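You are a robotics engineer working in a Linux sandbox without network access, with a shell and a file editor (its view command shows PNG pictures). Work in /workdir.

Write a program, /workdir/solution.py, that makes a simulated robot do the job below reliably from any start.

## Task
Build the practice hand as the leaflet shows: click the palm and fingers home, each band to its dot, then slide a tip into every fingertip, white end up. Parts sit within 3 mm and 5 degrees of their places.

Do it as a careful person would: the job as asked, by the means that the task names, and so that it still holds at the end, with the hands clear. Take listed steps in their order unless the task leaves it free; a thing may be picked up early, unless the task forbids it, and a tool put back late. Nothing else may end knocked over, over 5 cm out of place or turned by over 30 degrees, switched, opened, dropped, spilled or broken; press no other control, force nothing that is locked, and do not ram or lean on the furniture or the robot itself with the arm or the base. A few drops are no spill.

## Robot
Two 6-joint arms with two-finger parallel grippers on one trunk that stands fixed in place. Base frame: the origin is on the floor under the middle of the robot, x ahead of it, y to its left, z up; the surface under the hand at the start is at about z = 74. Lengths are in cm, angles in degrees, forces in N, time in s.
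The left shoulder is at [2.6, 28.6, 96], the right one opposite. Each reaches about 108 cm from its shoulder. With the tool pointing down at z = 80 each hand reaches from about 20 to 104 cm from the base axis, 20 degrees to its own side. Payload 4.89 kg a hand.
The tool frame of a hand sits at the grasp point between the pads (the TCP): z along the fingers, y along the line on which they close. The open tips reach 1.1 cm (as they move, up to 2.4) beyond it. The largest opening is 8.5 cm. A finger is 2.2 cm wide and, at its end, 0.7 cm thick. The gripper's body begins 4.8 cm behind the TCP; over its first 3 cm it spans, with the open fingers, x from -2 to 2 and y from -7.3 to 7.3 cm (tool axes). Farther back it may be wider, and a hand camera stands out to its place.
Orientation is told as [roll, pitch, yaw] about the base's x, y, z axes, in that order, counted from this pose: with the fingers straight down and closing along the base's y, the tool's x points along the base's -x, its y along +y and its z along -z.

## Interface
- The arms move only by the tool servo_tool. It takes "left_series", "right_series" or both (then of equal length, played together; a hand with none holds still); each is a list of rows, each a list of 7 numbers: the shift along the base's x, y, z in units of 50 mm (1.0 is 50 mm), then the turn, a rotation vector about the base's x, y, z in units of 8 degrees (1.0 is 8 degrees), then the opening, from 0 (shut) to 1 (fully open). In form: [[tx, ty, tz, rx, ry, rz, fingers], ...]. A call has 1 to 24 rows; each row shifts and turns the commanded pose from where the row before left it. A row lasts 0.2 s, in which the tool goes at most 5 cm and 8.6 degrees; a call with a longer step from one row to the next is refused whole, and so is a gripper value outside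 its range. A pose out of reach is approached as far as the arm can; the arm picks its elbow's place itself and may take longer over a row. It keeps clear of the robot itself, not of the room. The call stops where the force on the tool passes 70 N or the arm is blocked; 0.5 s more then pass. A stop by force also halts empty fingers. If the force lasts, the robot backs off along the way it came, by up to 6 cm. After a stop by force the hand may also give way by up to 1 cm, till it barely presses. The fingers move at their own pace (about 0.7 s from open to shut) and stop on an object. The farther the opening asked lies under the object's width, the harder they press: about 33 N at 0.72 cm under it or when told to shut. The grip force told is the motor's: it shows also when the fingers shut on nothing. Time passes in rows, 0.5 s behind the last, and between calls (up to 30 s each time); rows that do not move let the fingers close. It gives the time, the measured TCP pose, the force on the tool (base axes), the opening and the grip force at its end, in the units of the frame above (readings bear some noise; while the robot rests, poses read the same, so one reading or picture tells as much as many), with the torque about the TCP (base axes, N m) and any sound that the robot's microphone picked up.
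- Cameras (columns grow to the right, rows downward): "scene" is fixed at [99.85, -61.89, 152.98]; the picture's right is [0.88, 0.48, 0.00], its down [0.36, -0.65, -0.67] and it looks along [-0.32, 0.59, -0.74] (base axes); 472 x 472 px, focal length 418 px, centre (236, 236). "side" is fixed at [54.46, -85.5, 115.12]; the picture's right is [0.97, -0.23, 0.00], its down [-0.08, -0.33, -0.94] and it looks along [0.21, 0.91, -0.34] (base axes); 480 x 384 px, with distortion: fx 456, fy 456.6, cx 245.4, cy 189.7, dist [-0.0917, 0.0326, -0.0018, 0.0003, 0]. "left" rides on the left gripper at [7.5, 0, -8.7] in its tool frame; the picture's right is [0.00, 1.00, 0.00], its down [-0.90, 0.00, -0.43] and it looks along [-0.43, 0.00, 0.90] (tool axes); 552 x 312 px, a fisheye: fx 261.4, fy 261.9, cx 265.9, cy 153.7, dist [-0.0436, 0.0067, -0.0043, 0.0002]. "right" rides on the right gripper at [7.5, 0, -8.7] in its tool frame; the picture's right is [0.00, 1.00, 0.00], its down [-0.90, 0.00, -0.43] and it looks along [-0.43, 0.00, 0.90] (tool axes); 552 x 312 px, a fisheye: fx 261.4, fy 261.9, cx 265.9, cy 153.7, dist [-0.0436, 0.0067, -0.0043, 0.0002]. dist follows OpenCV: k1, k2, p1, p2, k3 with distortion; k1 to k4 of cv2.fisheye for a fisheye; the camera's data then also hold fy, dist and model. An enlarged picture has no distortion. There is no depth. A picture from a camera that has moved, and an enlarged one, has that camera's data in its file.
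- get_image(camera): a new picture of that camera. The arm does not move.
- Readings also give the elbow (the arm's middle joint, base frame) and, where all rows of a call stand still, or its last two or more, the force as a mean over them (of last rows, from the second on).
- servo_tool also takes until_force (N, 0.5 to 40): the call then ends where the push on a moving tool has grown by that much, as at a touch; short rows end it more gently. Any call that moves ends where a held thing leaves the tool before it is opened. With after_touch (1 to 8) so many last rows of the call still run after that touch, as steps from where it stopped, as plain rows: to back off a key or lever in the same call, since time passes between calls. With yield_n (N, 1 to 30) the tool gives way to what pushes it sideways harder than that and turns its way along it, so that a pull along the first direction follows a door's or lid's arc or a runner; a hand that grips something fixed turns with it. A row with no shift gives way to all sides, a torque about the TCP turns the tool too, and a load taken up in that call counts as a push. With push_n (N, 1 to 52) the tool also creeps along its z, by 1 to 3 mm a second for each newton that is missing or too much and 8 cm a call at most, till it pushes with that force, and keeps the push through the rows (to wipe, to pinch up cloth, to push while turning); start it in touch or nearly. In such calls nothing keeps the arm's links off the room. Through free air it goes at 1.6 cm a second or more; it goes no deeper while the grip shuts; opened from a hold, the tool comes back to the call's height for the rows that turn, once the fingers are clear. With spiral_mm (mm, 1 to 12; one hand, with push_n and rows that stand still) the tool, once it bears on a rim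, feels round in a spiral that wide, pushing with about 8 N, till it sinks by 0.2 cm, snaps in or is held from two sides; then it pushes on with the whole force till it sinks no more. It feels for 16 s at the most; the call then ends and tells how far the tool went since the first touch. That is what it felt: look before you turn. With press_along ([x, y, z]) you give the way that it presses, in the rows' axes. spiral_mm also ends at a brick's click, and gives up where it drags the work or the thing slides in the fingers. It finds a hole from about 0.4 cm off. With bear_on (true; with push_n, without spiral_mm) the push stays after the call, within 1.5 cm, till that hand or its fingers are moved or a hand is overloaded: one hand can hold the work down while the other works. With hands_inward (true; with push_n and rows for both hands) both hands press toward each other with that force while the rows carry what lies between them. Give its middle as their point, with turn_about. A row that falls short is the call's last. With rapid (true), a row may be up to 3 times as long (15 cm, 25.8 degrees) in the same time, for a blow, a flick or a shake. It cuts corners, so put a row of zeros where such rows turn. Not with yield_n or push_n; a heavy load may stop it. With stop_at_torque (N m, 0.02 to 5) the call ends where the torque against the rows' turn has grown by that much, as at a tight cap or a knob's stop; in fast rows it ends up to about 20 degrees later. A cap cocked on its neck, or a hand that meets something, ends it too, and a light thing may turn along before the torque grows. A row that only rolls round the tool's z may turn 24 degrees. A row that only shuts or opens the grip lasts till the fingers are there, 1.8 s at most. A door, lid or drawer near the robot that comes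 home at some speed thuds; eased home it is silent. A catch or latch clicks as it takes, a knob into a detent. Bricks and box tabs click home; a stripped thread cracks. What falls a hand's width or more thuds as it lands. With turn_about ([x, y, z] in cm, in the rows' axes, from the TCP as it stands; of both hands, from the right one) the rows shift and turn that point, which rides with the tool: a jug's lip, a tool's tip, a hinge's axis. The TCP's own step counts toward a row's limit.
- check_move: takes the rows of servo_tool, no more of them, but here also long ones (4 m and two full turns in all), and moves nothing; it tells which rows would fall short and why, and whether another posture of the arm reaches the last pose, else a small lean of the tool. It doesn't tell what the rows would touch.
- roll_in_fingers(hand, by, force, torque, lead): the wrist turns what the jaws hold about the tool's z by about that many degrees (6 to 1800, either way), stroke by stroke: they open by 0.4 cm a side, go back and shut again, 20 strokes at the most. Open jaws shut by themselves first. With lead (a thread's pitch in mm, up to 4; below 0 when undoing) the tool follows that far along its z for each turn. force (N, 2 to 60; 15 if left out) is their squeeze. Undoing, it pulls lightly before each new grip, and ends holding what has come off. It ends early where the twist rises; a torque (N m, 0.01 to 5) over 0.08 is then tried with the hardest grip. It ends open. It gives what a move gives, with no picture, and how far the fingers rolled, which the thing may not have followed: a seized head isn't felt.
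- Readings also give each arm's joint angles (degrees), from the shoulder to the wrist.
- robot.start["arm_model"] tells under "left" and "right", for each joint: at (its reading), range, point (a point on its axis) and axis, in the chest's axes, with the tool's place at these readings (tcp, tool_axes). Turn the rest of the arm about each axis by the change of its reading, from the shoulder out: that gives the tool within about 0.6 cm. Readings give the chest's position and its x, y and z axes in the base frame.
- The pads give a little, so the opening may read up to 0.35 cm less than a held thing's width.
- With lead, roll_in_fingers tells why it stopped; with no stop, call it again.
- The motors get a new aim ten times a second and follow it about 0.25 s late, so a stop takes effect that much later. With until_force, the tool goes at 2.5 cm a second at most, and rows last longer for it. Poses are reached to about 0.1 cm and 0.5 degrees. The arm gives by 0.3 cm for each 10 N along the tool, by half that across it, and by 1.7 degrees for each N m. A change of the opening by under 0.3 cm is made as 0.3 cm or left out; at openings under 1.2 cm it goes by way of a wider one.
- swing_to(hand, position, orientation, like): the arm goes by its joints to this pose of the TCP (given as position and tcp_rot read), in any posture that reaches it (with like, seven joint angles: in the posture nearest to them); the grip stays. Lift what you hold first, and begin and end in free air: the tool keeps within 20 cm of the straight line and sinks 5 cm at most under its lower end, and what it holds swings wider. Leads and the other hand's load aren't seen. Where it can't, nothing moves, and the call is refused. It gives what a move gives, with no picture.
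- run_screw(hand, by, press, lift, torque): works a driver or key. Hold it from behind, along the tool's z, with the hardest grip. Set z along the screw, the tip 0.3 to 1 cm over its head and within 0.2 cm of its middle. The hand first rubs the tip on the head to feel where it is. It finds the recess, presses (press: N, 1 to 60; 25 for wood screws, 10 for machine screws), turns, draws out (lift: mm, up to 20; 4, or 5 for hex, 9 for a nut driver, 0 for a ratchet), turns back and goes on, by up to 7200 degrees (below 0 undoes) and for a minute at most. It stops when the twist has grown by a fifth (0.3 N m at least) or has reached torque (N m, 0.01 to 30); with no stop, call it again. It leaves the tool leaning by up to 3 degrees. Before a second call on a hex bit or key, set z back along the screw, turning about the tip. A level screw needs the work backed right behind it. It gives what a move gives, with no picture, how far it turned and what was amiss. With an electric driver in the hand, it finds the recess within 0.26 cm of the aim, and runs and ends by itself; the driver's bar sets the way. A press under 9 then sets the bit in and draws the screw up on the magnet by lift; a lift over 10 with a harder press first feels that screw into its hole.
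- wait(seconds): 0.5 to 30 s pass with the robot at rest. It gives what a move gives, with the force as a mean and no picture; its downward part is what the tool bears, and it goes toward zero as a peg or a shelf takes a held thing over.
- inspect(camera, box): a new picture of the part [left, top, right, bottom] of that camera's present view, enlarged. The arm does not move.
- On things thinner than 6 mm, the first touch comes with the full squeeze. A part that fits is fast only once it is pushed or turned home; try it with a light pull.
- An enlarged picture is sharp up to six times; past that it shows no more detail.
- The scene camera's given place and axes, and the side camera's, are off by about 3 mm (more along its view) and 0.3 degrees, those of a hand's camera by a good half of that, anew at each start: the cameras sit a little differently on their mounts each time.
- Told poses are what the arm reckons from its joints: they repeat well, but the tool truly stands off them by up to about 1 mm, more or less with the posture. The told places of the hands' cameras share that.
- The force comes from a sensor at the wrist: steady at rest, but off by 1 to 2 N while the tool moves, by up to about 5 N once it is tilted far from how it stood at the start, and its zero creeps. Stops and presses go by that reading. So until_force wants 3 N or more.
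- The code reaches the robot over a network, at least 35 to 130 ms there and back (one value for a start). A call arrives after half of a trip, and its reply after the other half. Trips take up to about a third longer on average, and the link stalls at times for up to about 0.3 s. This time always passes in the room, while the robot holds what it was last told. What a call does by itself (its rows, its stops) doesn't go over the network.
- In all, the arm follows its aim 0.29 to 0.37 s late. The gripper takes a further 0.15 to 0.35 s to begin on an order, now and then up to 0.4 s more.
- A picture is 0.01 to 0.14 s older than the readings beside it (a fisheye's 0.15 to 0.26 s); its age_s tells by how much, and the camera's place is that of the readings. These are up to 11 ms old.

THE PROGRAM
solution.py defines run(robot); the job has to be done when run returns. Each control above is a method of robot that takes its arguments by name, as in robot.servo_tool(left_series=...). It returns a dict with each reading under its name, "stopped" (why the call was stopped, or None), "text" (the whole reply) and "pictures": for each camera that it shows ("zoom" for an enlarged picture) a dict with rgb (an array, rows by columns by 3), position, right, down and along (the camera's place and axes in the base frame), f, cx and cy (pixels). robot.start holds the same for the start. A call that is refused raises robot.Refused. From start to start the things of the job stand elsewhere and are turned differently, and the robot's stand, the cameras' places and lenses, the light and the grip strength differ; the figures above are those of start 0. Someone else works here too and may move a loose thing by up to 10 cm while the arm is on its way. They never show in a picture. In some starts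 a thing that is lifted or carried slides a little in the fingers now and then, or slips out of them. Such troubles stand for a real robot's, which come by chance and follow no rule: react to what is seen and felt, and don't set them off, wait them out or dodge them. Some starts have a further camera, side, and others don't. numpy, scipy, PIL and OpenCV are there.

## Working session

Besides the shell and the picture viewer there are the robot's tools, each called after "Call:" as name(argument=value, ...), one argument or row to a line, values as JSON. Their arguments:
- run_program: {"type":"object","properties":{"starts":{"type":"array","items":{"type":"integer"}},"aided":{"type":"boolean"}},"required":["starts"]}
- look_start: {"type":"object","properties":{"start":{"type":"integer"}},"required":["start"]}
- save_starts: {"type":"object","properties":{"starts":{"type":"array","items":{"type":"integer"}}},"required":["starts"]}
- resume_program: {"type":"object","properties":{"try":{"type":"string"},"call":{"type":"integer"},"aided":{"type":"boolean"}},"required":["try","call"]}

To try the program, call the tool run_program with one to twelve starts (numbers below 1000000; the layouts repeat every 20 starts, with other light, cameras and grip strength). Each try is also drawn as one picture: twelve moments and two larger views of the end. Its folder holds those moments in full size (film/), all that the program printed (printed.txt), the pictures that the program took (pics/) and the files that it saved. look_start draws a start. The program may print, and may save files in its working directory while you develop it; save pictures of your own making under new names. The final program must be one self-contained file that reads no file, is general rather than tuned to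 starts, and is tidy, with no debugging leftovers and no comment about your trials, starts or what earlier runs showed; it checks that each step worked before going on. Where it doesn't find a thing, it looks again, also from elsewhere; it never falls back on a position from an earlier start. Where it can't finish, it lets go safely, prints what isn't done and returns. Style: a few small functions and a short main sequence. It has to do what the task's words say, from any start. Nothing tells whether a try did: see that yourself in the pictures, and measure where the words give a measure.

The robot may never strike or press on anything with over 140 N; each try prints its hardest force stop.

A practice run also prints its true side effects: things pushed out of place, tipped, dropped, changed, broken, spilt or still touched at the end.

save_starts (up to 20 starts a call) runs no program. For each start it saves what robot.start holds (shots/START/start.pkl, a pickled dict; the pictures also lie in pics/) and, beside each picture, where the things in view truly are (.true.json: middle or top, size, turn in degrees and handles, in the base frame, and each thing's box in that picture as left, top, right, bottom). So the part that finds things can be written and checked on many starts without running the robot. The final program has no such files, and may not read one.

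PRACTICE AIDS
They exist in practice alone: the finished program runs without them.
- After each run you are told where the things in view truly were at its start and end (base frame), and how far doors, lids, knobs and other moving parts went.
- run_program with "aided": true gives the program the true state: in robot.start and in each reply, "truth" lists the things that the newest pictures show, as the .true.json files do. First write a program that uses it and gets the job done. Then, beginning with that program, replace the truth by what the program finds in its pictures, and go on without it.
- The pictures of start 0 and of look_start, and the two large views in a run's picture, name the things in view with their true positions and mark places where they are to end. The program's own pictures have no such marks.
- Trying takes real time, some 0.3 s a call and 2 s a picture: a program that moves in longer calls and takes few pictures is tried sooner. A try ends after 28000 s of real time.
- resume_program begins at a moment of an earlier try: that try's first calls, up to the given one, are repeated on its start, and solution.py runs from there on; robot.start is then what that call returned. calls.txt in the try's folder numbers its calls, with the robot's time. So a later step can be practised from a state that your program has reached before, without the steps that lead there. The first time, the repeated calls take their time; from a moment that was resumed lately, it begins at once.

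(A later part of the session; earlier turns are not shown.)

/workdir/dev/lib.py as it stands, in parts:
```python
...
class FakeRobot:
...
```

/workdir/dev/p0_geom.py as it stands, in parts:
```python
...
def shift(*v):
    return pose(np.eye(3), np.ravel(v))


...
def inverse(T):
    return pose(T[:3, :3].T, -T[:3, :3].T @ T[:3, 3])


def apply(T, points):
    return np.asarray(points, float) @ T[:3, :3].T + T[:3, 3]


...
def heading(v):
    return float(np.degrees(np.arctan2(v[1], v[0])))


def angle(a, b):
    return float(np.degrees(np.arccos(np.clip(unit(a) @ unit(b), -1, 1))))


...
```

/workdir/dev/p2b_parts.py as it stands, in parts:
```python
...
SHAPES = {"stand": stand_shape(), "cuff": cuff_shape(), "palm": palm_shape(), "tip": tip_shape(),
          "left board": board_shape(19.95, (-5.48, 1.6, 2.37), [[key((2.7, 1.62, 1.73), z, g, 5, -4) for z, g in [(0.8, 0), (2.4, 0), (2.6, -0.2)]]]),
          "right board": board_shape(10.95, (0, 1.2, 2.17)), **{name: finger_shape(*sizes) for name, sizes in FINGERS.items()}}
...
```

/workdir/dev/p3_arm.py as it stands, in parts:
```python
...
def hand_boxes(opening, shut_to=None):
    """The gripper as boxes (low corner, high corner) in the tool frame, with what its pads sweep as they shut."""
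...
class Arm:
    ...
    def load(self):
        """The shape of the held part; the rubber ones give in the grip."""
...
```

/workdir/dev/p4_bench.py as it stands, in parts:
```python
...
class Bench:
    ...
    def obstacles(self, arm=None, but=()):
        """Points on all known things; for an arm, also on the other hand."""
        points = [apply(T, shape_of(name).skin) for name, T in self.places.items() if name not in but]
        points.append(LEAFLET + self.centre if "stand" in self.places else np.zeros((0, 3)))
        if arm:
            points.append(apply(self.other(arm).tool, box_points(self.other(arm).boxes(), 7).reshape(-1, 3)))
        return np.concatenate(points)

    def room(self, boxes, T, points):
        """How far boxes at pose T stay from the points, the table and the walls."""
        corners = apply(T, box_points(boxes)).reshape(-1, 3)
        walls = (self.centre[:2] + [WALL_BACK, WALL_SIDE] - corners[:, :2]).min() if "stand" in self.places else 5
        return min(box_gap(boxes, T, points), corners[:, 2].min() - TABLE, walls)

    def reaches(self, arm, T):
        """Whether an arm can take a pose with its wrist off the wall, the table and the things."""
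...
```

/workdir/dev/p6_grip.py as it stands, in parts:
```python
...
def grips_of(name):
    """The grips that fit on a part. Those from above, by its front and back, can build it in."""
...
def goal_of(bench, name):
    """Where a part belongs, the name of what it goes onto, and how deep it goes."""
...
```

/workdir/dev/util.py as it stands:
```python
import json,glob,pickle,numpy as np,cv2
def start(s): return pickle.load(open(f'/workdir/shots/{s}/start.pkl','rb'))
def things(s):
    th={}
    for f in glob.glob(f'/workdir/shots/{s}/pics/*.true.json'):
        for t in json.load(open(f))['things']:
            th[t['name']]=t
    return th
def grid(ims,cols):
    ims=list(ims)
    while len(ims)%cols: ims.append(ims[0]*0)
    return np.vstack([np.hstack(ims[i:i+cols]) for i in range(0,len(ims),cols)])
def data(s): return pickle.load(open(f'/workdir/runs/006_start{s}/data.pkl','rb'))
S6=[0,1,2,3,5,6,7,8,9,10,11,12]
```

```bash
cd /workdir/dev; cat p5_look.py p6_grip.py
```

```text
# ---------------------------------------------------------------- finding things

UPRIGHT, FACE_UP, FACE_DOWN = np.eye(4), turn(Y, 90), turn(Y, -90)
TIPS = [f"tip {n}" for n in range(1, 6)]
PARTS = ["palm", "cuff", *FINGERS, *TIPS]
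RACKS = {"left": (-5.48, 2.4), "right": (0.05, 1.0)}  # x and z of the seats on each board


def recognise(shape, starts, views, others=(), twists=(0,), spread=(1.0, 15.0), coarse=COARSE):
    """The best fit from several first guesses, each also twisted about its own axis; gives the pose and its merit."""
    results = []
    for T in starts:
        T = fit(shape, T, views, coarse, spread, by_colour=True)[0]
        results += [fit(shape, T @ turn(Z, twist), views, FINE, spread) for twist in twists]
    if not results:
        return None, 0.0
    T = max(results, key=lambda r: r[1] * colour_match(shape, r[0], views)[0])[0]
    T, share = fit(shape, T, views, FINE[2:], spread, others)
    shown = [part for colour, part in zip(shape.faces, colour_shares(shape, T, views, others)[:, 0]) if colour != "white"]
    return T, share * min(1.0, min(shown) / 0.25)


def around(point, radius):
    return point[0] - radius, point[0] + radius, point[1] - radius, point[1] + radius


def within(area, T):
    return area[0] < T[0, 3] < area[1] and area[2] < T[1, 3] < area[3]


def twists_of(name):
    """The turns about its own axis that leave a part's outline much the same."""
    return range(0, 360, 30) if name in FINGERS else (0, 180) if name == "cuff" else (0,)


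def nearby(bench, name, T):
    """The known things that may hide a part at pose T."""
    return [(shape_of(n), place) for n, place in bench.places.items()
            if n != name and size(apply(place, shape_of(n).middle) - T[:3, 3]) < shape_of(n).radius + 10]


def search(bench, name, views, area):
    """Where in an area the views show a loose part, in a rack or lying about; gives the pose and its merit."""
    shape, found = shape_of(name), [(None, 0.0)]
    side = "right" if name in TIPS else "left"
    if side + " board" in bench.places and name not in ("cuff", "palm"):
        slots = [bench.places[side + " board"] @ shift(RACKS[side][0], y, RACKS[side][1]) for y in range(-10, 11, 5)]
        taken = [T[:3, 3] for n, T in bench.places.items() if n != name and n in (*FINGERS, *TIPS)]
        slots = [T for T in slots if within(area, T) and all(size(T[:3, 3] - place) > 1 for place in taken)]
        for T in sorted(slots, key=lambda T: -colour_match(shape, T, views, nearby(bench, name, T))[0])[:2]:
            found.append(recognise(shape, [T], views, nearby(bench, name, T), spread=(0.15, 2.0), coarse=()))
    if max(merit for _, merit in found) < 0.5:
        tilts = [UPRIGHT, FACE_UP, FACE_DOWN] if name in ("cuff", "palm") else [FACE_UP]
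        starts = guesses(shape, [resting(shape, tilt, TABLE + 0.4) for tilt in tilts], views, area, 2 if name in FINGERS else 8)
        if starts:
            found.append(recognise(shape, starts, views, nearby(bench, name, starts[0]), twists_of(name)))
    return max(found, key=lambda f: f[1])


def find_stand(bench):
    """Find the stand, and by it how each hand's camera sits on its mount."""
    shape, flat = SHAPES["stand"], (1, 1, 0.1, 0.2, 0.2, 10)
    bench.park(bench.right)
    for spot in [(68, 5), (68, -15), (68, 25), (50, 5)]:
        wide = bench.look(bench.left, np.r_[spot, TABLE], 62, 46, [(0, 14)])
        starts = guesses(shape, [shift(0, 0, TABLE)], wide, around(spot, 28), 6, yaws=range(0, 360, 45))
        T, merit = recognise(shape, starts, wide, spread=flat)
        if merit > 0.4:
            break
    else:
        raise Trouble("the stand is not to be seen")
    bench.places["stand"] = T
    for arm in (bench.left, bench.right):
        bench.park(bench.other(arm))
        wishes = [(0, 14), (-75 * arm.outward, 14), (75 * arm.outward, 14), (-45 * arm.outward, 45)]
        views = bench.look(arm, bench.centre + 3 * Z, 13, 25, wishes)
        T, _ = recognise(shape, [bench.places["stand"]], views, twists=range(0, 360, 15), spread=flat)
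        told = views[0].pose
        T, share = fit(shape, T, views, (0.5, 0.35) + FINE, flat, calibrate=True)
        if share < 0.5:
            raise Trouble("the stand does not look as it should")
        arm.lens_error = arm.lens_error @ inverse(told) @ views[0].pose
        if arm is bench.left:
            bench.places["stand"] = T
        else:
            arm.bias += bench.centre - T[:3, 3]
            arm.rest()


def survey(bench, side, wanted, again=0):
    """Look over the left (1), middle (0) or right (-1) of the table; note anew the wanted parts and those known there."""
    arm, spot = bench.right if side < 0 else bench.left, bench.centre + [-3 if side else -6, 30 * side, 1]
    bench.park(bench.other(arm))
    views = bench.look(arm, spot, 50, 42, [(-30 * arm.outward, 8 + 20 * again), (60 * arm.outward, 25 - 10 * again), (20 * again, 42)])
    arm.cast = np.median([colour_cast(view.image) for view in views], 0)
    for view in views:
        view.cast = arm.cast
    if side:
        shape = SHAPES[arm.side + " board"]
        starts = guesses(shape, [shift(0, 0, TABLE)], views, around(spot, 16), 4, yaws=range(-48, 49, 6), step=1)
        T, merit = recognise(shape, starts, views, spread=(3, 3, 0.1, 0.2, 0.2, 10), coarse=(4, 3, 2, 1.5, 1, 0.6))
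        if merit > 0.35:
            bench.places[arm.side + " board"] = T
            views += [bench.view(arm, apply(T, [RACKS[arm.side][0], y, 4]), 16) for y in (-6, 6)]
    area = np.clip(around(spot, 27), *(np.repeat(bench.centre[:2] + limit, 2) for limit in ([TABLE_FRONT, -WALL_SIDE], [21, WALL_SIDE])))
    known = [n for n in PARTS if n in bench.places and n not in bench.built and within(around(spot, 20), bench.places[n])]
    for name in {*known, *wanted}:
        bench.places.pop(name, None)
    for name in [n for n in PARTS if n in known or n in wanted]:
        T, merit = search(bench, name, views, area)
        if merit > 0.4:
            bench.places[name] = T


def examine(bench, name):
    """Look closely where a part was seen; gives the views if it is there, and notes its exact pose."""
    shape, T = shape_of(name), bench.places[name]
    middle = apply(T, shape.middle)
    arm = bench.left if middle[1] > bench.centre[1] - 8 else bench.right
    bench.park(bench.other(arm))
    front = heading(T[:3, 0])
    racked = angle(T[:3, 2], Z) < 20 and name not in ("cuff", "palm")
    wishes = ([(front, 45), (front + 70 * arm.outward, 25)] if racked
              else [(-40 * arm.outward, 35), (100 * arm.outward, 35), (20 * arm.outward, 8)])
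    views = bench.look(arm, middle, 2 * shape.radius + 2, 27, wishes, nearby(bench, name, T))
    T, merit = recognise(shape, [T], views, nearby(bench, name, T), (0,) if racked else twists_of(name), (0.3, 4.0), ())
    if merit < 0.62:
        T, merit = search(bench, name, views, around(middle, 4))
    if merit < 0.55:
        del bench.places[name]
        return None
    bench.places[name] = T
    return views


def find(bench, name):
    """Make sure where a loose part is; gives close views of it."""
    first = -1 if name in TIPS else 1
    for again, side in [(None, None), *itertools.product((0, 1), (first, 0, -first))]:
        if side is not None:
            survey(bench, side, [name], again)
        views = name in bench.places and examine(bench, name)
        if views:
            return views
    raise Trouble("it is not to be seen")


def follow_stand(bench, arm):
    """See whether the stand has been moved, and move along all that is built on it."""
    shape, old = SHAPES["stand"], bench.places["stand"]
    views = bench.look(arm, bench.centre + Z, 36, 40, [(-20 * arm.outward, 35), (-70 * arm.outward, 35)])
    starts = guesses(shape, [pose(old[:3, :3], TABLE * Z)], views, around(bench.centre, 13), 1, yaws=(0,))
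    for start in (old, *starts):
        built = [(shape_of(name), start @ inverse(old) @ bench.places[name]) for name in bench.built]
        T, merit = recognise(shape, [start], views, built, range(-30, 31, 10), (1, 1, 0.02, 0.02, 0.02, 10))
        if merit > 0.45:
            for name in ("stand", *bench.built):
                bench.places[name] = T @ inverse(old) @ bench.places[name]
            return
    raise Trouble("the stand is not to be seen")


# ---------------------------------------------------------------- grips

Grip = collections.namedtuple("Grip", "tool width opening cost builds")  # tool: its pose in the part's frame
STANDOFF, AHEAD = 5.0, 6.0  # how far from a part an open hand looks at it, and how far before its place a part is looked at


def grip_family(frames, width, depths, builds, cost=0.0, tilts=(0,), slides=(0,), margins=(1.4, 0.7)):
    """Grips round frames (z the way in, y the way that the jaws close, the origin between the pads), each both ways round."""
    for (frame, extra), depth, tilt, slide, margin, flip in itertools.product(frames, depths, tilts, slides, margins, (0, 180)):
        tool = frame @ turn(Y, tilt) @ shift(slide, 0, depth - pad_reach(width)) @ turn(Z, flip)
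        penalty = cost + extra + 0.25 * abs(depths[0] - depth) + 0.004 * abs(tilt) + 0.1 * abs(slide) + 0.1 * (margins[0] - margin)
        yield Grip(tool, width, min(WIDEST, width + margin), penalty, builds)


@functools.cache
def grips_of(name):
    """The grips that fit on a part. Those from above, by its front and back, can build it in."""
    def above(z, y=0.0):
        return shift(0, y, z) @ turn(Z, 90) @ DOWN

    def beside(z, roll):
        return shift(0, 0, z) @ turn(Z, roll) @ turn(Y, 90)

    if name == "cuff":
        options = dict(depths=(0.75, 0.4, 0.1), builds=True, tilts=(0, 20, -20))
        grips = [*grip_family([(above(1.1), 0)], 4.6, slides=(0, 0.5, -0.5), **options),
                 *grip_family([(above(1.1) @ turn(Z, 90), 0.2)], 6.0, **options),
                 *grip_family([(beside(1.1, roll) @ turn(Z, 90), 0) for roll in range(0, 360, 90)], 2.2, (-0.5,), False)]
    elif name == "palm":
        wrist = [(beside(z, side + roll), 0.008 * abs(roll) + 0.5 * (0.1 - z)) for side in (0, 180) for roll in range(-30, 31, 10) for z in (0.1, -0.2)]
        grips = [*grip_family([(above(7.6, y), 0.1 * abs(y - 0.3)) for y in (0.3, -1.2, 1.8)], 2.9, (1.0,), True, tilts=(0, 20, -20), margins=(1.7, 1.0)),
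                 *grip_family(wrist, 5.25, (1.0, 0.6, 0.3), False, tilts=(0, 20, -20), margins=(1.2, 0.6))]
    elif name in FINGERS:
        _, length, radius = FINGERS[name]
        rolls = range(0, 360, 10)
        grips = [*grip_family([(above(length - BED_LENGTH), 0)], 1.94 * radius, (1.7, 1.2), True, tilts=(0, 12, -12), slides=(0, 0.3, -0.3)),
                 *grip_family([(beside(z, roll), 0.05 * (z - 1.2)) for roll in rolls for z in (1.2, 0.42 * length)], 2.04 * radius,
                              (0.7, 0.45, 0.25), False, tilts=(0, 25, -25)),
                 *grip_family([(shift(0, 0, -0.7) @ turn(Z, 90), 0.2)], PEG_KEY[2], (0.45,), False, margins=(1.4,))]
        if length + 1.4 < WIDEST - 1:
            grips += grip_family([(beside(length / 2 - 0.7, roll) @ turn(Z, 90), 0) for roll in rolls], length + 1.37, (0.65,), False, margins=(1.4,))
    else:
        grips = [*grip_family([(above(4.0), 0)], 0.17, (1.3, 0.9), True, tilts=(0, 10, -10, 20, -20), slides=(0, 0.35, -0.35), margins=(1.15,)),
                 *grip_family([(beside(1.0, side), 0) for side in (0, 180)], 1.1, (0.7, 0.3), False, margins=(1.2,))]
    skin = shape_of(name).skin
    return [g for g in grips if box_gap(hand_boxes(g.opening), g.tool, skin) > 0.12 and box_gap(hand_boxes(g.width), g.tool, skin) > -0.16]


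def goal_of(bench, name):
    """Where a part belongs, the name of what it goes onto, and how deep it goes."""
    if name in ("cuff", "palm"):
        base, offset, depth = ("stand", (0, 0, 1.6), 4.6) if name == "cuff" else ("stand", (0, 0, 3.8), 2.4)
    elif name in FINGERS:
        base, offset, depth = "palm", SOCKETS[name], 1.4
    else:
        base = bench.built.get(name) or next(finger for finger in TIP_ORDER if finger not in bench.built.values())
        offset, depth = (NAIL_BED - SLOT_WIDTH / 2, 0, FINGERS[base][1] - BED_LENGTH - SLOT_DEPTH), SLOT_DEPTH
    return bench.places[base] @ shift(offset), base, depth


def mouth_of(bench, name):
    """A point just over the place where a part begins to go in."""
    goal, _, depth = goal_of(bench, name)
    return apply(goal, [0, 0, 0.6 + (0 if name in FINGERS else depth)])


def build_merit(bench, arm, name, tool, width, points):
    """How well a hand can set a part in its place when it holds it so (tool: its pose in the part's frame); 0 if not at all."""
    goal, _, depth = goal_of(bench, name)
    low, high, front = (goal @ shift(x, 0, z) @ tool for x, z in [(0, 0), (0, depth + 0.6), (-AHEAD, depth + 1.5)])
    room = min(bench.room(hand_boxes(min(WIDEST, width + 1.1), width), T, points) for T in (low, high))
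    if room < 0.1 or angle(tool[:3, 2], -Z) > 45 or not all(bench.reaches(arm, T) for T in (low, shift(Z) @ high, front)):
        return 0.0
    return min(room, 0.5) + 0.3 * visible(mouth_of(bench, name)[None], high @ arm.mount, nearby(bench, name, goal))[0]


def hands_apart(one, other):
    """How far two hands on the same part stay from each other."""
    points = apply(one.tool, box_points(hand_boxes(one.opening, one.width), 5).reshape(-1, 3))
    return box_gap(hand_boxes(other.opening, other.width), other.tool, points)


def ranked_grips(bench, arm, name, clearance):
    """An arm's grips on a part with enough clearance (a function of the grip), the most useful first."""
    points = bench.obstacles(but=[name])
    building = {a: {id(g): build_merit(bench, a, name, g.tool, g.width, points) for g in grips_of(name) if g.builds}
                for a in (arm, bench.other(arm))}
    takeovers = [g for g in grips_of(name) if building[bench.other(arm)].get(id(g))]
    takeovers.sort(key=lambda g: g.cost - building[bench.other(arm)][id(g)])
    free = [(min(room, 0.5) - g.cost, g) for g in grips_of(name) for room in [clearance(g)] if room > 0.1]
    ranked = []
    for score, g in sorted(free, key=lambda f: -f[0]):
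        if building[arm].get(id(g)):
            score += 2 + building[arm][id(g)]
        elif len(ranked) < 60 and any(hands_apart(g, other) > 0.3 for other in takeovers[:16]):
            score += 0.5
        ranked.append((score, g))
    return sorted(ranked, key=lambda r: -r[0])


def best_pick(bench, name):
    """The merit, arm and grip of the best way to pick a part up; a merit over 1.5 means that it needs no handing over."""
    T, points = bench.places[name], bench.obstacles(but=[name])
    points = points[np.linalg.norm(points - T[:3, 3], axis=1) < 32]
    flat = name in TIPS and angle(T[:3, 2], Z) > 60

    @functools.cache
    def room(index):
        g = grips_of(name)[index]
        lean = angle((T @ g.tool)[:3, 2], -Z)
        if lean > 50:
            return -1.0
        boxes, tool = hand_boxes(g.opening, g.width), shift(0, 0, 0.5 * flat) @ T @ g.tool
        return min(bench.room(boxes, tool @ shift(0, 0, -back), points) for back in (0, 2.5))

    numbers, choices = {id(g): i for i, g in enumerate(grips_of(name))}, []
    for arm in (bench.left, bench.right):
        if arm.outward * (T[1, 3] - bench.centre[1]) > -35:
            usable = 0
            for score, g in ranked_grips(bench, arm, name, lambda g: room(numbers[id(g)])):
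                tool = T @ g.tool
                if bench.reaches(arm, tool) and bench.reaches(arm, tool @ shift(0, 0, -STANDOFF)):
                    choices.append((score - 0.003 * angle(tool[:3, 2], -Z) - 0.0005 * abs(arm.posture(tool)[5]), arm, g))
                    usable += 1
                    if usable == 12:
                        break
    return max(choices, key=lambda c: c[0], default=(-9, None, None))
```

```bash
cd /workdir/dev; cat p7_build.py; cat dbg.py e4.py show.sh t_p.py lib.py
```

```text
# ---------------------------------------------------------------- picking up and handing over


def creep(arm, target, force, step=0.3):
    """Go straight to a pose in short rows; tells whether the hand met something on the way."""
    return bool(arm.move(target, step, until_force=force))


def part_view(bench, arm, name, T):
    shape = shape_of(name)
    return bench.view(arm, apply(T, shape.middle), 2 * shape.radius + 2)


def sideways(shape, T, view, others):
    """How far across a view's line of sight a thing at about pose T really stands, and the merit of that."""
    line = unit(apply(T, shape.middle) - view.pose[:3, 3])
    steps = np.mgrid[-0.3:0.31:0.06, -0.3:0.31:0.06].reshape(2, -1).T @ view.pose[:3, :2].T
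    scores = colour_match(shape, T, [view], others, steps) - 0.2 * np.linalg.norm(steps, axis=1)
    starts = [T, shift(steps[scores.argmax()]) @ T, fit(shape, T, [view], (0.4, 0.3), (0.1, 0.01), others)[0]]
    seen, merit = recognise(shape, starts, [view], others, spread=(0.1, 0.01), coarse=())
    step = gap(T, seen)[0]
    return step - (step @ line) * line, merit


def settle(arm, views, others):
    """Note how the held part sits in the jaws; where it does not fit as noted, try how it may have slid."""
    shape, spread = arm.load(), (0.2, 2.0)
    T, merit = recognise(shape, [arm.tool @ arm.in_hand], views, others, spread=spread, coarse=())
    if merit < 0.7:
        slides, tries = np.mgrid[-1.5:1.6:0.25, -0.1:0.11:0.1, -1.5:2.1:0.25].reshape(3, -1).T, []
        for swing in range(-40, 41, 4):
            swung = shift(Z) @ turn(Y, swing) @ shift(-Z) @ arm.in_hand
            x, _, z = (apply(swung, shape.skin[::len(shape.skin) // 100]) + slides[:, None]).T
            gripped = slides[((abs(x) < 1.1) & (abs(z - 0.4) < 1.9)).sum(0) > 2]
            if len(gripped):
                scores = colour_match(shape, arm.tool @ swung, views, others, gripped @ arm.tool[:3, :3].T)
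                scores -= 0.05 * np.linalg.norm(gripped, axis=1) + 0.002 * abs(swing)
                tries.append((scores.max(), arm.tool @ shift(gripped[scores.argmax()]) @ swung))
        starts = [start for _, start in sorted(tries, key=lambda t: -t[0])[:4]]
        starts += [fit(shape, start, views, COARSE[2:], spread, others)[0] for start in starts]
        slid, slid_merit = recognise(shape, starts, views, others, spread=spread, coarse=())
        if slid_merit > merit + 0.1:
            T, merit = slid, slid_merit
    if merit < 0.4:
        raise Trouble("it does not sit in the jaws as it should")
    arm.in_hand = inverse(arm.tool) @ T


def check_hold(bench, arm):
    """Make sure that a hand still holds its part, and how."""
    arm.rest()
    if arm.opening < min(arm.width / 2, 0.5):
        raise Trouble("it has slipped out")
    T = arm.tool @ arm.in_hand
    view, others = part_view(bench, arm, arm.holds, T), nearby(bench, arm.holds, T)
    step, merit = sideways(arm.load(), T, view, others)
    if merit < 0.45 or size(step) > 0.3:
        settle(arm, [view], others)


def take(bench, arm, name, grip, T):
    """Bring a hand to a part at about pose T, look once more, and shut the jaws on it."""
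    arm.set_grip(grip.opening)
    bench.go(arm, T @ grip.tool @ shift(0, 0, -STANDOFF))
    arm.rest()
    shape = bench.other(arm).load() if bench.other(arm).holds else shape_of(name)
    step, merit = sideways(shape, T, part_view(bench, arm, name, T), nearby(bench, name, T))
    if merit < 0.4:
        raise Trouble("it is no longer where it was")
    target = shift(step) @ T @ grip.tool
    arm.move(target @ shift(0, 0, 1.5 - STANDOFF), 1.0)
    creep(arm, target, 5)
    arrived = size(gap(arm.tool, target)[0]) < 0.45
    if arrived:
        arm.set_grip(0)
    if not arrived or not grip.width / 2 < arm.opening < grip.width + 0.5:
        arm.set_grip(grip.opening)
        arm.move(target @ shift(0, 0, -STANDOFF), 1.0)
        raise Trouble("the jaws missed it" if arrived else "something is in the way of the jaws")
    arm.holds, arm.in_hand, arm.width = name, inverse(arm.tool) @ shift(step) @ T, grip.width


def let_go(arm, back=STANDOFF):
    arm.set_grip(min(WIDEST, arm.width + 1.1))
    arm.holds = None
    arm.move(arm.tool @ shift(0, 0, -back), 1.0)


def pick(bench, name):
    """Find a part and lift it; gives the arm that holds it."""
    find(bench, name)
    _, arm, grip = best_pick(bench, name)
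    if arm is None:
        raise Trouble("no grip fits on it")
    bench.park(bench.other(arm))
    take(bench, arm, name, grip, bench.places[name])
    del bench.places[name]
    arm.move(shift(0, 0, 4) @ arm.tool, 0.7)
    check_hold(bench, arm)
    return arm


def meeting(bench, giver, grip):
    """A pose of the held part at which the other hand can take it with a grip, or None."""
    taker, held = bench.other(giver), inverse(giver.in_hand)
    one, two = held[:3, 2], grip.tool[:3, 2]
    if not 60 < angle(one, two) < 140:
        return None
    across, up = giver.outward * unit(two - one), -unit(one + two)
    level = pose(np.array([np.cross(across, up), across, up]), 0) @ shift(-(held[:3, 3] + grip.tool[:3, 3]) / 2)
    points = bench.obstacles()
    for yaw, pitch, height in sorted(itertools.product((0, 25, -25), (0, -20), (9, 13, 18, 24)), key=lambda c: abs(c[0]) + abs(c[1]) + c[2]):
        T = shift(bench.centre[0] - 14, bench.centre[1] / 2, TABLE + height) @ turn(Z, yaw) @ turn(Y, pitch) @ level
        hands = [(giver, giver.boxes(), T @ held),
                 *((taker, hand_boxes(grip.opening), T @ grip.tool @ shift(0, 0, -back)) for back in (0, STANDOFF))]
        if (all(bench.room(boxes, tool, points) > BERTH and bench.reaches(arm, tool) for arm, boxes, tool in hands)
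                and bench.apart(giver, T @ held, T @ grip.tool)):
            return T
    return None


def hand_over(bench, giver):
    """Let the other hand take the part with a more useful grip; gives that arm."""
    taker, name = bench.other(giver), giver.holds
    held = Grip(inverse(giver.in_hand), giver.opening, min(WIDEST, giver.width + 1.1), 0.0, False)
    for _, grip in ranked_grips(bench, taker, name, lambda g: hands_apart(held, g) - 0.1)[:60]:
        T = meeting(bench, giver, grip)
        if T is not None:
            break
    else:
        raise Trouble("the other hand cannot take it")
    bench.park(taker)
    bench.go(giver, T @ held.tool)
    check_hold(bench, giver)
    take(bench, taker, name, grip, giver.tool @ giver.in_hand)
    let_go(giver, STANDOFF + 2)
    check_hold(bench, taker)
    return taker


def put_down(bench, arm):
    """Lay the held part on a free spot before the stand."""
    points, boxes = bench.obstacles(arm), arm.boxes()
    poses = [shift(bench.centre[:2] + [x, y], TABLE + 4) @ turn(Z, yaw) @ DOWN
             for x in (-13, -10) for y in (0, 6, -6, 12, -12) for yaw in (0, 90, -90)]
    poses = [T for T in (shift(0, 0, boxes[:, 1, 2].max()) @ T for T in poses) if bench.reaches(arm, T)]
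    if poses:
        bench.go(arm, max(poses, key=lambda T: min(bench.room(boxes, shift(-3 * Z) @ T, points), box_gap(boxes, shift(-3 * Z) @ T, points))))
    creep(arm, shift(0, 0, TABLE + 2.4 - arm.tool[2, 3]) @ arm.tool, 4, 0.2)
    let_go(arm)


# ---------------------------------------------------------------- building in


def joint_views(bench, name, shape, T, point, width):
    """Both hands' pictures of a part at about pose T, each set right by what takes the part."""
    base = goal_of(bench, name)[1]
    views = [bench.view(arm, point, width) for arm in (bench.left, bench.right)]
    others, merits = [(s, place) for s, place in nearby(bench, base, bench.places[base])] + [(shape, T)], []
    for view in views:
        step, merit = sideways(shape_of(base), bench.places[base], view, others)
        view.pose = shift(-step * (merit > 0.4)) @ view.pose
        merits.append(merit)
    if max(merits) < 0.45:
        raise Trouble(f"the {base} is not where it was")
    return views


def measure(bench, arm, point, width):
    """See with both hands' cameras how the held part stands to its place."""
    arm.rest()
    T = arm.tool @ arm.in_hand
    settle(arm, joint_views(bench, arm.holds, arm.load(), T, point, width), nearby(bench, arm.holds, T))


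def push(arm, force, **options):
    arm.play([arm.row()] * 8, push_n=force, press_along=[0, 0, -1], **options)


def is_home(T, goal):
    return size(gap(T, goal)[0]) < 0.22 and angle(T[:3, 2], goal[:3, 2]) < 4


def insert(bench, arm, attempt):
    """Bring the held part before its place, line it up and push it in."""
    name, observer = arm.holds, bench.other(arm)
    (goal, base, depth), mouth = goal_of(bench, name), mouth_of(bench, name)
    width = 14 if base == "stand" else 9 if base == "palm" else 7

    def tool_at(ahead, height):
        return goal @ shift(-ahead, 0, height) @ inverse(arm.in_hand)

    bench.park(observer)
    bench.go(arm, tool_at(AHEAD, depth + 1.5))
    if not bench.aim(observer, mouth, 34, (-(45, 65, 25)[attempt % 3] * observer.outward, 65), nearby(bench, name, goal)):
        raise Trouble("the other hand cannot watch")
    measure(bench, arm, mouth + goal[:3, :3] @ [-AHEAD / 2, 0, 2], width + 8)
    if not build_merit(bench, arm, name, inverse(arm.in_hand), arm.width, bench.obstacles()):
        raise Trouble("it has slid too far in the jaws")
    arm.move(tool_at(AHEAD, depth + 1.2), 0.5)
    clear = 0.15 * (name in TIPS)  # a tip comes down just off the nail bed
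    blocked = creep(arm, tool_at(clear, depth + 0.7), 4)
    if not blocked:
        measure(bench, arm, mouth, width)
        arm.follow(arm.line(arm.tool, tool_at(0, depth + 0.25), 0.1) + arm.line(tool_at(0, depth + 0.25), tool_at(0, 0), 0.15), until_force=4)
        push(arm, 10 if name in RUBBER else 5)
        measure(bench, arm, mouth, width)
    if blocked or not is_home(arm.tool @ arm.in_hand, goal @ shift(0, 0, 0.1 * (name in RUBBER))):
        arm.move(shift(0, 0, max(0.5, gap(arm.tool, tool_at(0, depth + 1.2))[0][2])) @ arm.tool, 0.4)
        arm.move(shift(-AHEAD * goal[:3, 0]) @ arm.tool, 0.7)
        raise Trouble("it does not go in")


def click_home(bench, arm):
    """Push a rubber part that sits in its place till it snaps: in the grip, and failing that from above."""
    name, goal = arm.holds, goal_of(bench, arm.holds)[0]
    for force in (24, 30):
        if "snap" not in arm.heard:
            push(arm, force)
    top = apply(goal, shape_of(name).corners)[:, 2].max()
    upright = shift(*goal[:2, 3], top + pad_reach(0)) @ turn(Z, heading(arm.tool[:3, 1]) - 90) @ DOWN
    let_go(arm)
    if "snap" not in arm.heard:
        bench.go(arm, shift(0, 0, 2) @ upright)
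        arm.set_grip(0)
        creep(arm, shift(0, 0, -0.3) @ upright, 4, 0.15)
        push(arm, 38)
        arm.move(shift(0, 0, 4) @ upright, 1.0)


def check_built(bench, name, arm):
    """Look at a part that has been let go in its place; if it is not home, note it as loose."""
    shape, goal, mouth = shape_of(name), goal_of(bench, name)[0], mouth_of(bench, name)
    others = nearby(bench, name, goal)
    for wish in (None, 10, 70):
        if wish:
            bench.aim(bench.other(arm), mouth, 34, (wish * arm.outward, 65), others)
        arm.rest()
        views = joint_views(bench, name, shape, goal, mouth + Z, 14 if name in ("cuff", "palm") else 9)
        T, merit = recognise(shape, [goal @ shift(0, 0, z) for z in (0, 0.4, 0.8)], views, others, spread=(0.2, 2.0), coarse=())
        if merit > 0.45 and is_home(T, goal) or "snap" in arm.heard:
            bench.places[name], bench.built[name] = goal, goal_of(bench, name)[1]
            return
    if merit > 0.45:
        bench.places[name] = T
    raise Trouble("it has not stayed in its place")


# ---------------------------------------------------------------- the job


def recover(bench):
    """After a mishap: see what the hands still hold, and where the stand is."""
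    for arm in (bench.left, bench.right):
        if arm.holds:
            try:
                check_hold(bench, arm)
            except Trouble:
                if arm.opening > min(arm.width / 2, 0.5):
                    put_down(bench, arm)
                arm.holds = None
    for arm in sorted((bench.left, bench.right), key=lambda a: -a.tool[2, 3]):
        bench.park(arm)
    follow_stand(bench, bench.right if bench.left.holds else bench.left)


def next_tip(bench):
    """The tip to take next: one that needs no handing over, and of those the farthest to the right."""
    loose = [name for name in TIPS if name not in bench.built]
    known = sorted((name for name in loose if name in bench.places), key=lambda name: bench.places[name][1, 3])
    return next((name for name in known if best_pick(bench, name)[0] > 1.5), (known or loose)[0])


def install(bench, name):
    """Put a part in its place, starting afresh after each mishap."""
    for attempt in range(7):
        try:
            if attempt:
                recover(bench)
            arm = next((arm for arm in (bench.left, bench.right) if arm.holds), None) or pick(bench, name)
            for _ in range(3):
                if not build_merit(bench, arm, name, inverse(arm.in_hand), arm.width, bench.obstacles()):
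                    arm = hand_over(bench, arm)
            arm.heard = ""
            insert(bench, arm, attempt)
            if name in RUBBER:
                click_home(bench, arm)
            else:
                let_go(arm)
            return check_built(bench, name, arm)
        except Trouble as trouble:
            print(f"{name}: {trouble}")
    raise Trouble(f"the {name} could not be put in")


def run(robot):
    bench = Bench(robot)
    try:
        find_stand(bench)
        survey(bench, 1, ["palm", "cuff", *FINGERS])
        survey(bench, -1, TIPS)
        for name in ("cuff", "palm", *FINGERS):
            install(bench, name)
        for _ in TIPS:
            install(bench, next_tip(bench))
    except Trouble as trouble:
        print(f"{trouble}; not done:", ", ".join(name for name in PARTS if name not in bench.built))
    for arm in (bench.left, bench.right):
        if arm.holds:
            put_down(bench, arm)
        bench.park(arm)


# ================================================================ development hooks
import pickle, time as _time, traceback
np.set_printoptions(precision=2, suppress=True, linewidth=170)
def rpy(T): return Rotation.from_matrix(T[:3,:3]).as_euler('xyz',degrees=True)
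def draw(items, v, name, others=()):
    im = v.image[..., ::-1].clip(0,255).astype(np.uint8).copy(); im[v.open==0]=im[v.open==0]//2+60
    for shape,T in items:
        for p in v.project(outline(shape, T, v, others, False)[0]): cv2.circle(im, tuple(np.round(p * 16).astype(int)), 9, (255, 255, 0), -1, cv2.LINE_AA, 4)
    cv2.imwrite(name+'.jpg',im)
TN={'palm':'practice palm','cuff':'gold wrist cuff','thumb':'practice thumb','stand':'hand stand'}
import sys
CNT=[0]; B=[]
_init=Bench.__init__
def init(self,robot): _init(self,robot); B.append(self)
Bench.__init__=init
_recognise=recognise; _play=Arm.play; _note=Arm.note
def tag(): return '/'.join(f.name for f in traceback.extract_stack() if f.name in('pick','take','check_hold','hand_over','measure','insert','click_home','check_built','recover','put_down','follow_stand','push','examine','survey','verify','seat','press','creep','find_stand','sideways','settle'))
def recognise(shape,starts,views,others=(),*a,**k):
    T,m=_recognise(shape,starts,views,others,*a,**k); t=tag()
    if T is not None and not('survey' in t or 'find_stand' in t):
        CNT[0]+=1; d=gap(starts[0]@shift(shape.middle),T@shift(shape.middle))
        print(f'[{CNT[0]}] {t} merit {m:.2f} moved {d[0]} {d[1]}',[a.opening for a in (B[0].left,B[0].right) if a.holds])
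        if 'examine' not in t:
            nm={id(v.corners):k for k,v in SHAPES.items()}
            pickle.dump(dict(tag=t,name=nm[id(shape.corners)],squash=(shape.edges,shape.triangles),starts=starts,T=T,merit=m,others=[(nm[id(a.corners)],b) for a,b in others],tools={a.side:(a.tool,a.opening) for a in (B[0].left,B[0].right)},views=[dict(v.__dict__,masks={},image=v.image.round().astype(np.uint8)) for v in views]),open(f'v{CNT[0]:03d}.pkl','wb'))
            for i,v in enumerate(views): draw([(shape,T)],v,f'v{CNT[0]:03d}_{i}',others)
    return T,m
def play(self,rows,**o):
    before=self.tool; r=_play(self,rows,**o)
    if o or r or (not np.any(np.array(rows)[:,:6]) and self.grip==0):
        x=self.reply['text']; extra=' | '.join(l for l in x.split('\n') if not l.startswith(('left_','right_','chest','time','left joints','right joints')))
        print(f"  t{self.reply['time']:.0f} {tag()} {self.side} {len(rows)} {o} went {gap(before,self.tool)[0]} at {self.tool[:3,3]} F {self.force} open {self.opening} {self.reply[self.side+'_gripper_force']} {extra[:200].replace('the force on the tool changed by as much as was asked; the commanded pose now lies on the row','FORCE')}")
    return r
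Arm.play=play
_install=install; _run=run
def install(b,n): print('=====',n); return _install(b,n)
class Quiet:
    def __init__(s): s.f=open('log.txt','w')
    def write(s,x): s.f.write(x); s.f.flush()
    def flush(s): pass
def run(robot):
    out=sys.stdout; sys.stdout=Quiet()
    try: _run(robot)
    except Exception: traceback.print_exc(file=sys.stdout)
    sys.stdout=out; L=open('log.txt').read().split('\n')
    print(' | '.join(l[:110] for l in L if l and not l.startswith(('[',' ','=')))[:600], '| built',len(B[0].built))
#!/bin/sh
# show.sh run from to
sed -n "/$2/,/$3/p" /workdir/runs/$1/log.txt | sed -e "s/, 'press_along': \[0, 0, -1\]//; s/array//g; s/'s line, as far along as the tool got//; s/build_in/B/; s/until_force/u/; s/\['stopped'.*//; s/measure/m/; s/sideways\(.*\) \[[-0. ]*\] /sw\1 /" | cut -c1-160
from lib import *
import sys
P=pickle.load(open('places20.pkl','rb'))
for s in sorted(P) if len(sys.argv)<2 else map(int,sys.argv[1:]):
    b=Bench(FakeRobot(s)); b.places=dict(P[s]); line=f'{s:2d} '; t=time.time()
    for n in ['cuff','palm',*FINGERS,*TIPS]:
        if n in TIPS: n=next_tip(b)
        sc,arm,g=best_pick(b,n); G,base,_=goal_of(b,n)
        if g is None: line+=f'{n}:NONE '; del b.places[n]
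        else:
            T=b.places[n]@g.tool; r=b.room(hand_boxes(g.opening,g.width),T,b.obstacles(but=[n])); del b.places[n]
            line+=f'{n[:3]}:{arm.side[0]}'+(f'(w{g.width:.1f} r{r:.2f})' if r<.5 else '')
            for k in range(4):
                m=build_merit(b,arm,n,g.tool,g.width,b.obstacles())
                if m: line+=f' {m:.2f}'+(f'/{angle(g.tool[:3,2],-Z):.0f}' if angle(g.tool[:3,2],-Z)>1 else '')+' | '; break
                arm.holds,arm.in_hand,arm.opening=n,inverse(g.tool),g.width; tk=b.other(arm); held=g._replace(opening=min(8.5,g.width+1.1)); ok=None
                for _,h in ranked_grips(b,tk,n,lambda x:hands_apart(held,x)-.1)[:60]:
                    ok=meeting(b,arm,h)
                    if ok is not None: break
                arm.holds=None
                if ok is None: line+=' NOMEET '; break
                line+=f'>{tk.side[0]}({hands_apart(held,h):.1f},z{ok[2,3]-74:.0f})'; arm,g=tk,h
        b.places[n]=G; b.built[n]=base
    print(line,round(time.time()-t),flush=True)
"""everything in final form, for offline work"""
for f in ('p0_geom','p1_shape','p2_view','p2c_find','p2b_parts','p3_arm','p4_bench','p5_look','p6_grip','p7_build'): exec(open(f'/workdir/dev/{f}.py').read())
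import pickle,time
from util import *
np.set_printoptions(precision=3, suppress=True, linewidth=160)
def draw(items, v, scale=1.0, label=''):
    im = cv2.resize(v.image[..., ::-1].clip(0,255).astype(np.uint8),None,fx=scale,fy=scale,interpolation=cv2.INTER_CUBIC if scale>1 else cv2.INTER_AREA)
    for shape,T in items:
        for p in v.project(outline(shape, T, v, (), False)[0]): cv2.circle(im, tuple(np.round(((p+.5)*scale-.5) * 16).astype(int)), 9, (255, 255, 0), -1, cv2.LINE_AA, 4)
    cv2.putText(im,label,(3,14),0,0.5,(0,255,255),1)
    return im
def rpy(T): return Rotation.from_matrix(T[:3,:3]).as_euler('xyz',degrees=True)
def views6(s,names,side='L'):
    e,cast,_=pickle.load(open('/workdir/dev/cal6.pkl','rb'))[s][side]; d=data(s)[0]
    return [View(d[n],camera_pose(d[n])@e,cast) for n in names if n in d]
S9=[4,13,14,15,16,17,18,19]
def toview(d):
    v=View.__new__(View); v.__dict__.update(d); v.image=v.image.astype(np.float32); v.masks={}; return v
def load9(s):
    L,P=pickle.load(open(f'/workdir/runs/009_start{s}/views.pkl','rb')); return [[toview(d) for d in vs] for vs in L],P
class FakeRobot:
    def __init__(s,n): s.start=start(n)
def rec(run,n):
    d=pickle.load(open(f'/workdir/runs/{run}/v{n:03d}.pkl','rb')); d['views']=[toview(v) for v in d['views']]; d['others']=[(SHAPES[a],b) for a,b in d['others']]; return d
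```

```bash
cd /workdir/dev; cat > t_l.py <<'EOF'
from lib import *
P=pickle.load(open('places20.pkl','rb'))
for s in sorted(P):
    p=P[s]; Bd=inverse(p['left board']); st=p['stand'][:3,3]
    th=Bd@p['thumb']; pa=Bd@p['palm']; cu=Bd@p['cuff']
    print(s,'st',st[:2].round(0),'LB',(p['left board'][:3,3]-st)[:2].round(0),round(heading(p['left board'][:3,0])),'RB',(p['right board'][:3,3]-st)[:2].round(0),round(heading(p['right board'][:3,0])),
      '| thumb',apply(th,SHAPES['thumb'].middle).round(1),'dir',round(heading(th[:3,2])),'nail',(-th[:3,0]).round(1),'| palm',apply(pa,SHAPES['palm'].middle).round(1),pa[:3,2].round(1), 'x',pa[:3,0].round(1))
EOF
python t_l.py; ls /workdir/shots | head -30; ls /workdir/runs
```

```text
0 st [78. -1.] LB [-5. 29.] 1 RB [  1. -28.] 0 | thumb [-15.8   3.2   1.1] dir 101 nail [-0.6 -0.1  0.8] | palm [10.3 -4.7  2.5] [-0.5 -0.9  0.1] x [ 0.2 -0.1  1. ]
1 st [73.  9.] LB [-4. 29.] 0 RB [ -0. -30.] 3 | thumb [-8.  16.1  1. ] dir 157 nail [-0.4 -0.9 -0. ] | palm [10.7  9.9  2.4] [ 0.7 -0.7 -0.2] x [ 0.2 -0.1  1. ]
2 st [58.  9.] LB [-3. 30.] 2 RB [ -9. -28.] -21 | thumb [-8.8  0.5  1.9] dir 90 nail [-1.  0.  0.] | palm [ 8.5 -7.6  2.5] [ 0.1 -1.  -0.1] x [ 0.  -0.1  1. ]
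3 st [73. 14.] LB [-4. 29.] 0 RB [-11. -28.] -21 | thumb [-9.8 12.5  1.8] dir 68 nail [-0.9  0.4  0. ] | palm [ 3.  -7.   5.7] [ 0. -0.  1.] x [ 0.6  0.8 -0. ]
4 st [68.  4.] LB [-5. 28.] -5 RB [ -1. -28.] 18 | thumb [-12.2  -3.7   1.4] dir 35 nail [-0.6  0.8  0. ] | palm [ 6.1 -0.9  5.8] [ 0. -0.  1.] x [0.2 1.  0. ]
5 st [78.  9.] LB [-4. 29.] 0 RB [ -3. -28.] 20 | thumb [-16.1  -5.4   1.1] dir 118 nail [-0.4 -0.2  0.9] | palm [ 1.5 -9.4  2.5] [-1.   0.  -0.1] x [-0.1 -0.   1. ]
6 st [68. -1.] LB [-4. 30.] -2 RB [-10. -27.] 9 | thumb [-12.2   7.1   1.1] dir -120 nail [ 0.9 -0.5 -0. ] | palm [ 9.7 -5.1  2.6] [ 0.6 -0.8 -0.2] x [ 0.2 -0.1  1. ]
7 st [73.  9.] LB [-4. 30.] -1 RB [ -9. -28.] -1 | thumb [-4.7 15.8  1.1] dir -37 nail [0.6 0.8 0. ] | palm [10.4 -9.5  2.5] [-0.3 -1.   0. ] x [ 0.2 -0.   1. ]
8 st [73. -1.] LB [-4. 29.] 0 RB [ -3. -29.] -21 | thumb [-12.2 -13.5   1.1] dir -32 nail [-0.5 -0.7 -0.5] | palm [10.7 -7.   2.4] [ 0.8  0.5 -0.2] x [0.2 0.  1. ]
9 st [73.  4.] LB [-5. 29.] 2 RB [ -5. -30.] -1 | thumb [-8.6  4.3  1.9] dir 95 nail [-1.  -0.1  0. ] | palm [  6.5 -10.    2.5] [ 0.2 -1.  -0.1] x [ 0.  -0.1  1. ]
10 st [73. -1.] LB [-4. 29.] 0 RB [ -2. -30.] -5 | thumb [-9.4 -9.6  1.8] dir -114 nail [ 0.9 -0.4  0. ] | palm [10.7 -0.5  2.5] [-0.4  0.9 -0.1] x [-0.   0.1  1. ]
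11 st [58. -1.] LB [-4. 29.] 0 RB [  1. -30.] 4 | thumb [-10.   11.8   1.9] dir 52 nail [-0.8  0.6 -0. ] | palm [ 7.6 -7.6  2.5] [-1.  -0.3 -0.1] x [-0.1 -0.   1. ]
12 st [63. 14.] LB [-4. 30.] 6 RB [-10. -27.] 14 | thumb [-13.4   1.1   1.1] dir -122 nail [-0.4  0.3  0.9] | palm [10.7 -0.8  2.4] [ 0.2 -1.  -0.1] x [ 0.1 -0.1  1. ]
13 st [73. -1.] LB [-4. 29.] 0 RB [ -0. -30.] -11 | thumb [-9.2 -2.1  1.9] dir -82 nail [ 1.   0.1 -0. ] | palm [ 8.3 -2.9  5.7] [ 0. -0.  1.] x [0.4 0.9 0. ]
14 st [63.  9.] LB [-4. 29.] 0 RB [  1. -29.] -5 | thumb [-11.   13.5   1.1] dir 88 nail [-0.9  0.  -0.5] | palm [6.8 1.8 2.6] [-0.2 -1.  -0.1] x [-0.  -0.1  1. ]
15 st [73. -1.] LB [-4. 29.] 0 RB [-11. -29.] 6 | thumb [-16.8  -6.7   1.1] dir 66 nail [-0.8  0.4  0.4] | palm [ 5.5 -8.7  2.5] [-1.   0.2 -0.1] x [-0.1  0.   1. ]
16 st [68.  4.] LB [-3. 30.] 3 RB [ -3. -29.] 27 | thumb [-13.2   2.7   1. ] dir -140 nail [ 0.6 -0.8 -0. ] | palm [  8.5 -10.9   2.5] [ 0.2 -1.  -0.1] x [ 0.  -0.1  1. ]
17 st [63.  9.] LB [-3. 28.] -3 RB [ -0. -28.] 15 | thumb [-12.8  -4.4   1.2] dir -179 nail [ 0.  -1.   0.2] | palm [5.3 0.6 5.9] [ 0. -0.  1.] x [-0.4 -0.9  0. ]
18 st [73. -1.] LB [-3. 29.] 2 RB [ -3. -29.] 5 | thumb [-9.2 12.4  1.9] dir 24 nail [-0.4  0.9 -0. ] | palm [11.2 -4.2  2.3] [-1.   0.2  0.1] x [0.1 0.  1. ]
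19 st [68. -1.] LB [-4. 29.] 0 RB [ -7. -28.] 23 | thumb [-13.1  -3.4   1.4] dir -23 nail [-0.   0.2  1. ] | palm [12.1 -0.6  2.2] [-0.4  0.9  0. ] x [0.2 0.1 1. ]
0
1
10
11
12
13
14
15
16
17
18
19
2
3
4
5
6
7
8
9
002_start1
003_start1
004_start4
005_start4
006_start0
006_start1
006_start10
006_start11
006_start12
006_start2
006_start3
006_start5
006_start6
006_start7
006_start8
006_start9
007_start3
008_start5
008_start9
009_start13
009_start14
009_start15
009_start16
009_start17
009_start18
009_start19
009_start4
010_start13
011_start0
011_start13
012_start0
012_start13
013_start0
013_start13
014_start13
015_start13
```

```bash
cd /workdir/dev; cat > t_l.py <<'EOF'
from lib import *
P=pickle.load(open('places20.pkl','rb'))
G=grips_of('thumb'); print(len(G), collections.Counter((round(g.width,1),round(g.opening,1),g.builds) for g in G))
for s in (9,2,13):
    b=Bench(FakeRobot(s)); b.places=dict(P[s]); T=b.places['thumb']
    for n in ('cuff','palm'): b.places[n]=goal_of(b,n)[0]
    pts=b.obstacles(but=['thumb']); pts=pts[np.linalg.norm(pts-T[:3,3],axis=1)<32]
    R=[]
    for g in G:
        tool=T@g.tool; lean=angle(tool[:3,2],-Z)
        if lean<50:
            R.append((min(b.room(hand_boxes(g.opening,g.width),tool@shift(0,0,-k),pts) for k in (0,2.5)),g.width,g.opening,lean,g.cost,b.reaches(b.left,tool)))
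    R.sort(reverse=True)
    print(s)
    for r in R[:8]: print('  ',np.array(r))
EOF
python t_l.py
```

```text
2738 Counter({(2.1, 3.5, False): 1296, (2.1, 2.8, False): 1296, (7.2, 8.5, False): 72, (2.0, 3.4, True): 36, (2.0, 2.7, True): 36, (0.9, 2.3, False): 2})
9
   [0.024 7.17  8.5   0.883 0.    1.   ]
   [0.024 7.17  8.5   0.883 0.    0.   ]
   [-0.008  7.17   8.5    9.807  0.     1.   ]
   [-0.008  7.17   8.5    9.807  0.     0.   ]
   [-0.026  2.081  3.481 29.781  0.174  1.   ]
   [-0.026  2.081  3.481 29.781  0.174  1.   ]
   [-0.026  2.081  2.781 29.781  0.244  1.   ]
   [-0.026  2.081  2.781 29.781  0.244  1.   ]
2
   [0.372 7.17  8.5   0.663 0.    1.   ]
   [0.372 7.17  8.5   0.663 0.    1.   ]
   [ 0.192  7.17   8.5   10.186  0.     1.   ]
   [ 0.192  7.17   8.5   10.186  0.     1.   ]
   [ 0.089  2.081  2.781 30.172  0.182  1.   ]
   [ 0.089  2.081  2.781 30.172  0.182  1.   ]
   [ 0.076  2.081  2.781 30.172  0.244  1.   ]
   [ 0.076  2.081  2.781 30.172  0.244  1.   ]
13
   [ 0.276  2.081  3.481 30.059  0.112  1.   ]
   [ 0.276  2.081  3.481 30.059  0.112  1.   ]
   [ 0.276  2.081  2.781 30.059  0.182  1.   ]
   [ 0.276  2.081  2.781 30.059  0.182  1.   ]
   [0.23  7.17  8.5   0.915 0.    1.   ]
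   [0.23  7.17  8.5   0.915 0.    1.   ]
   [ 0.176  2.081  2.781 30.904  0.282  1.   ]
   [ 0.176  2.081  2.781 30.904  0.282  1.   ]
```

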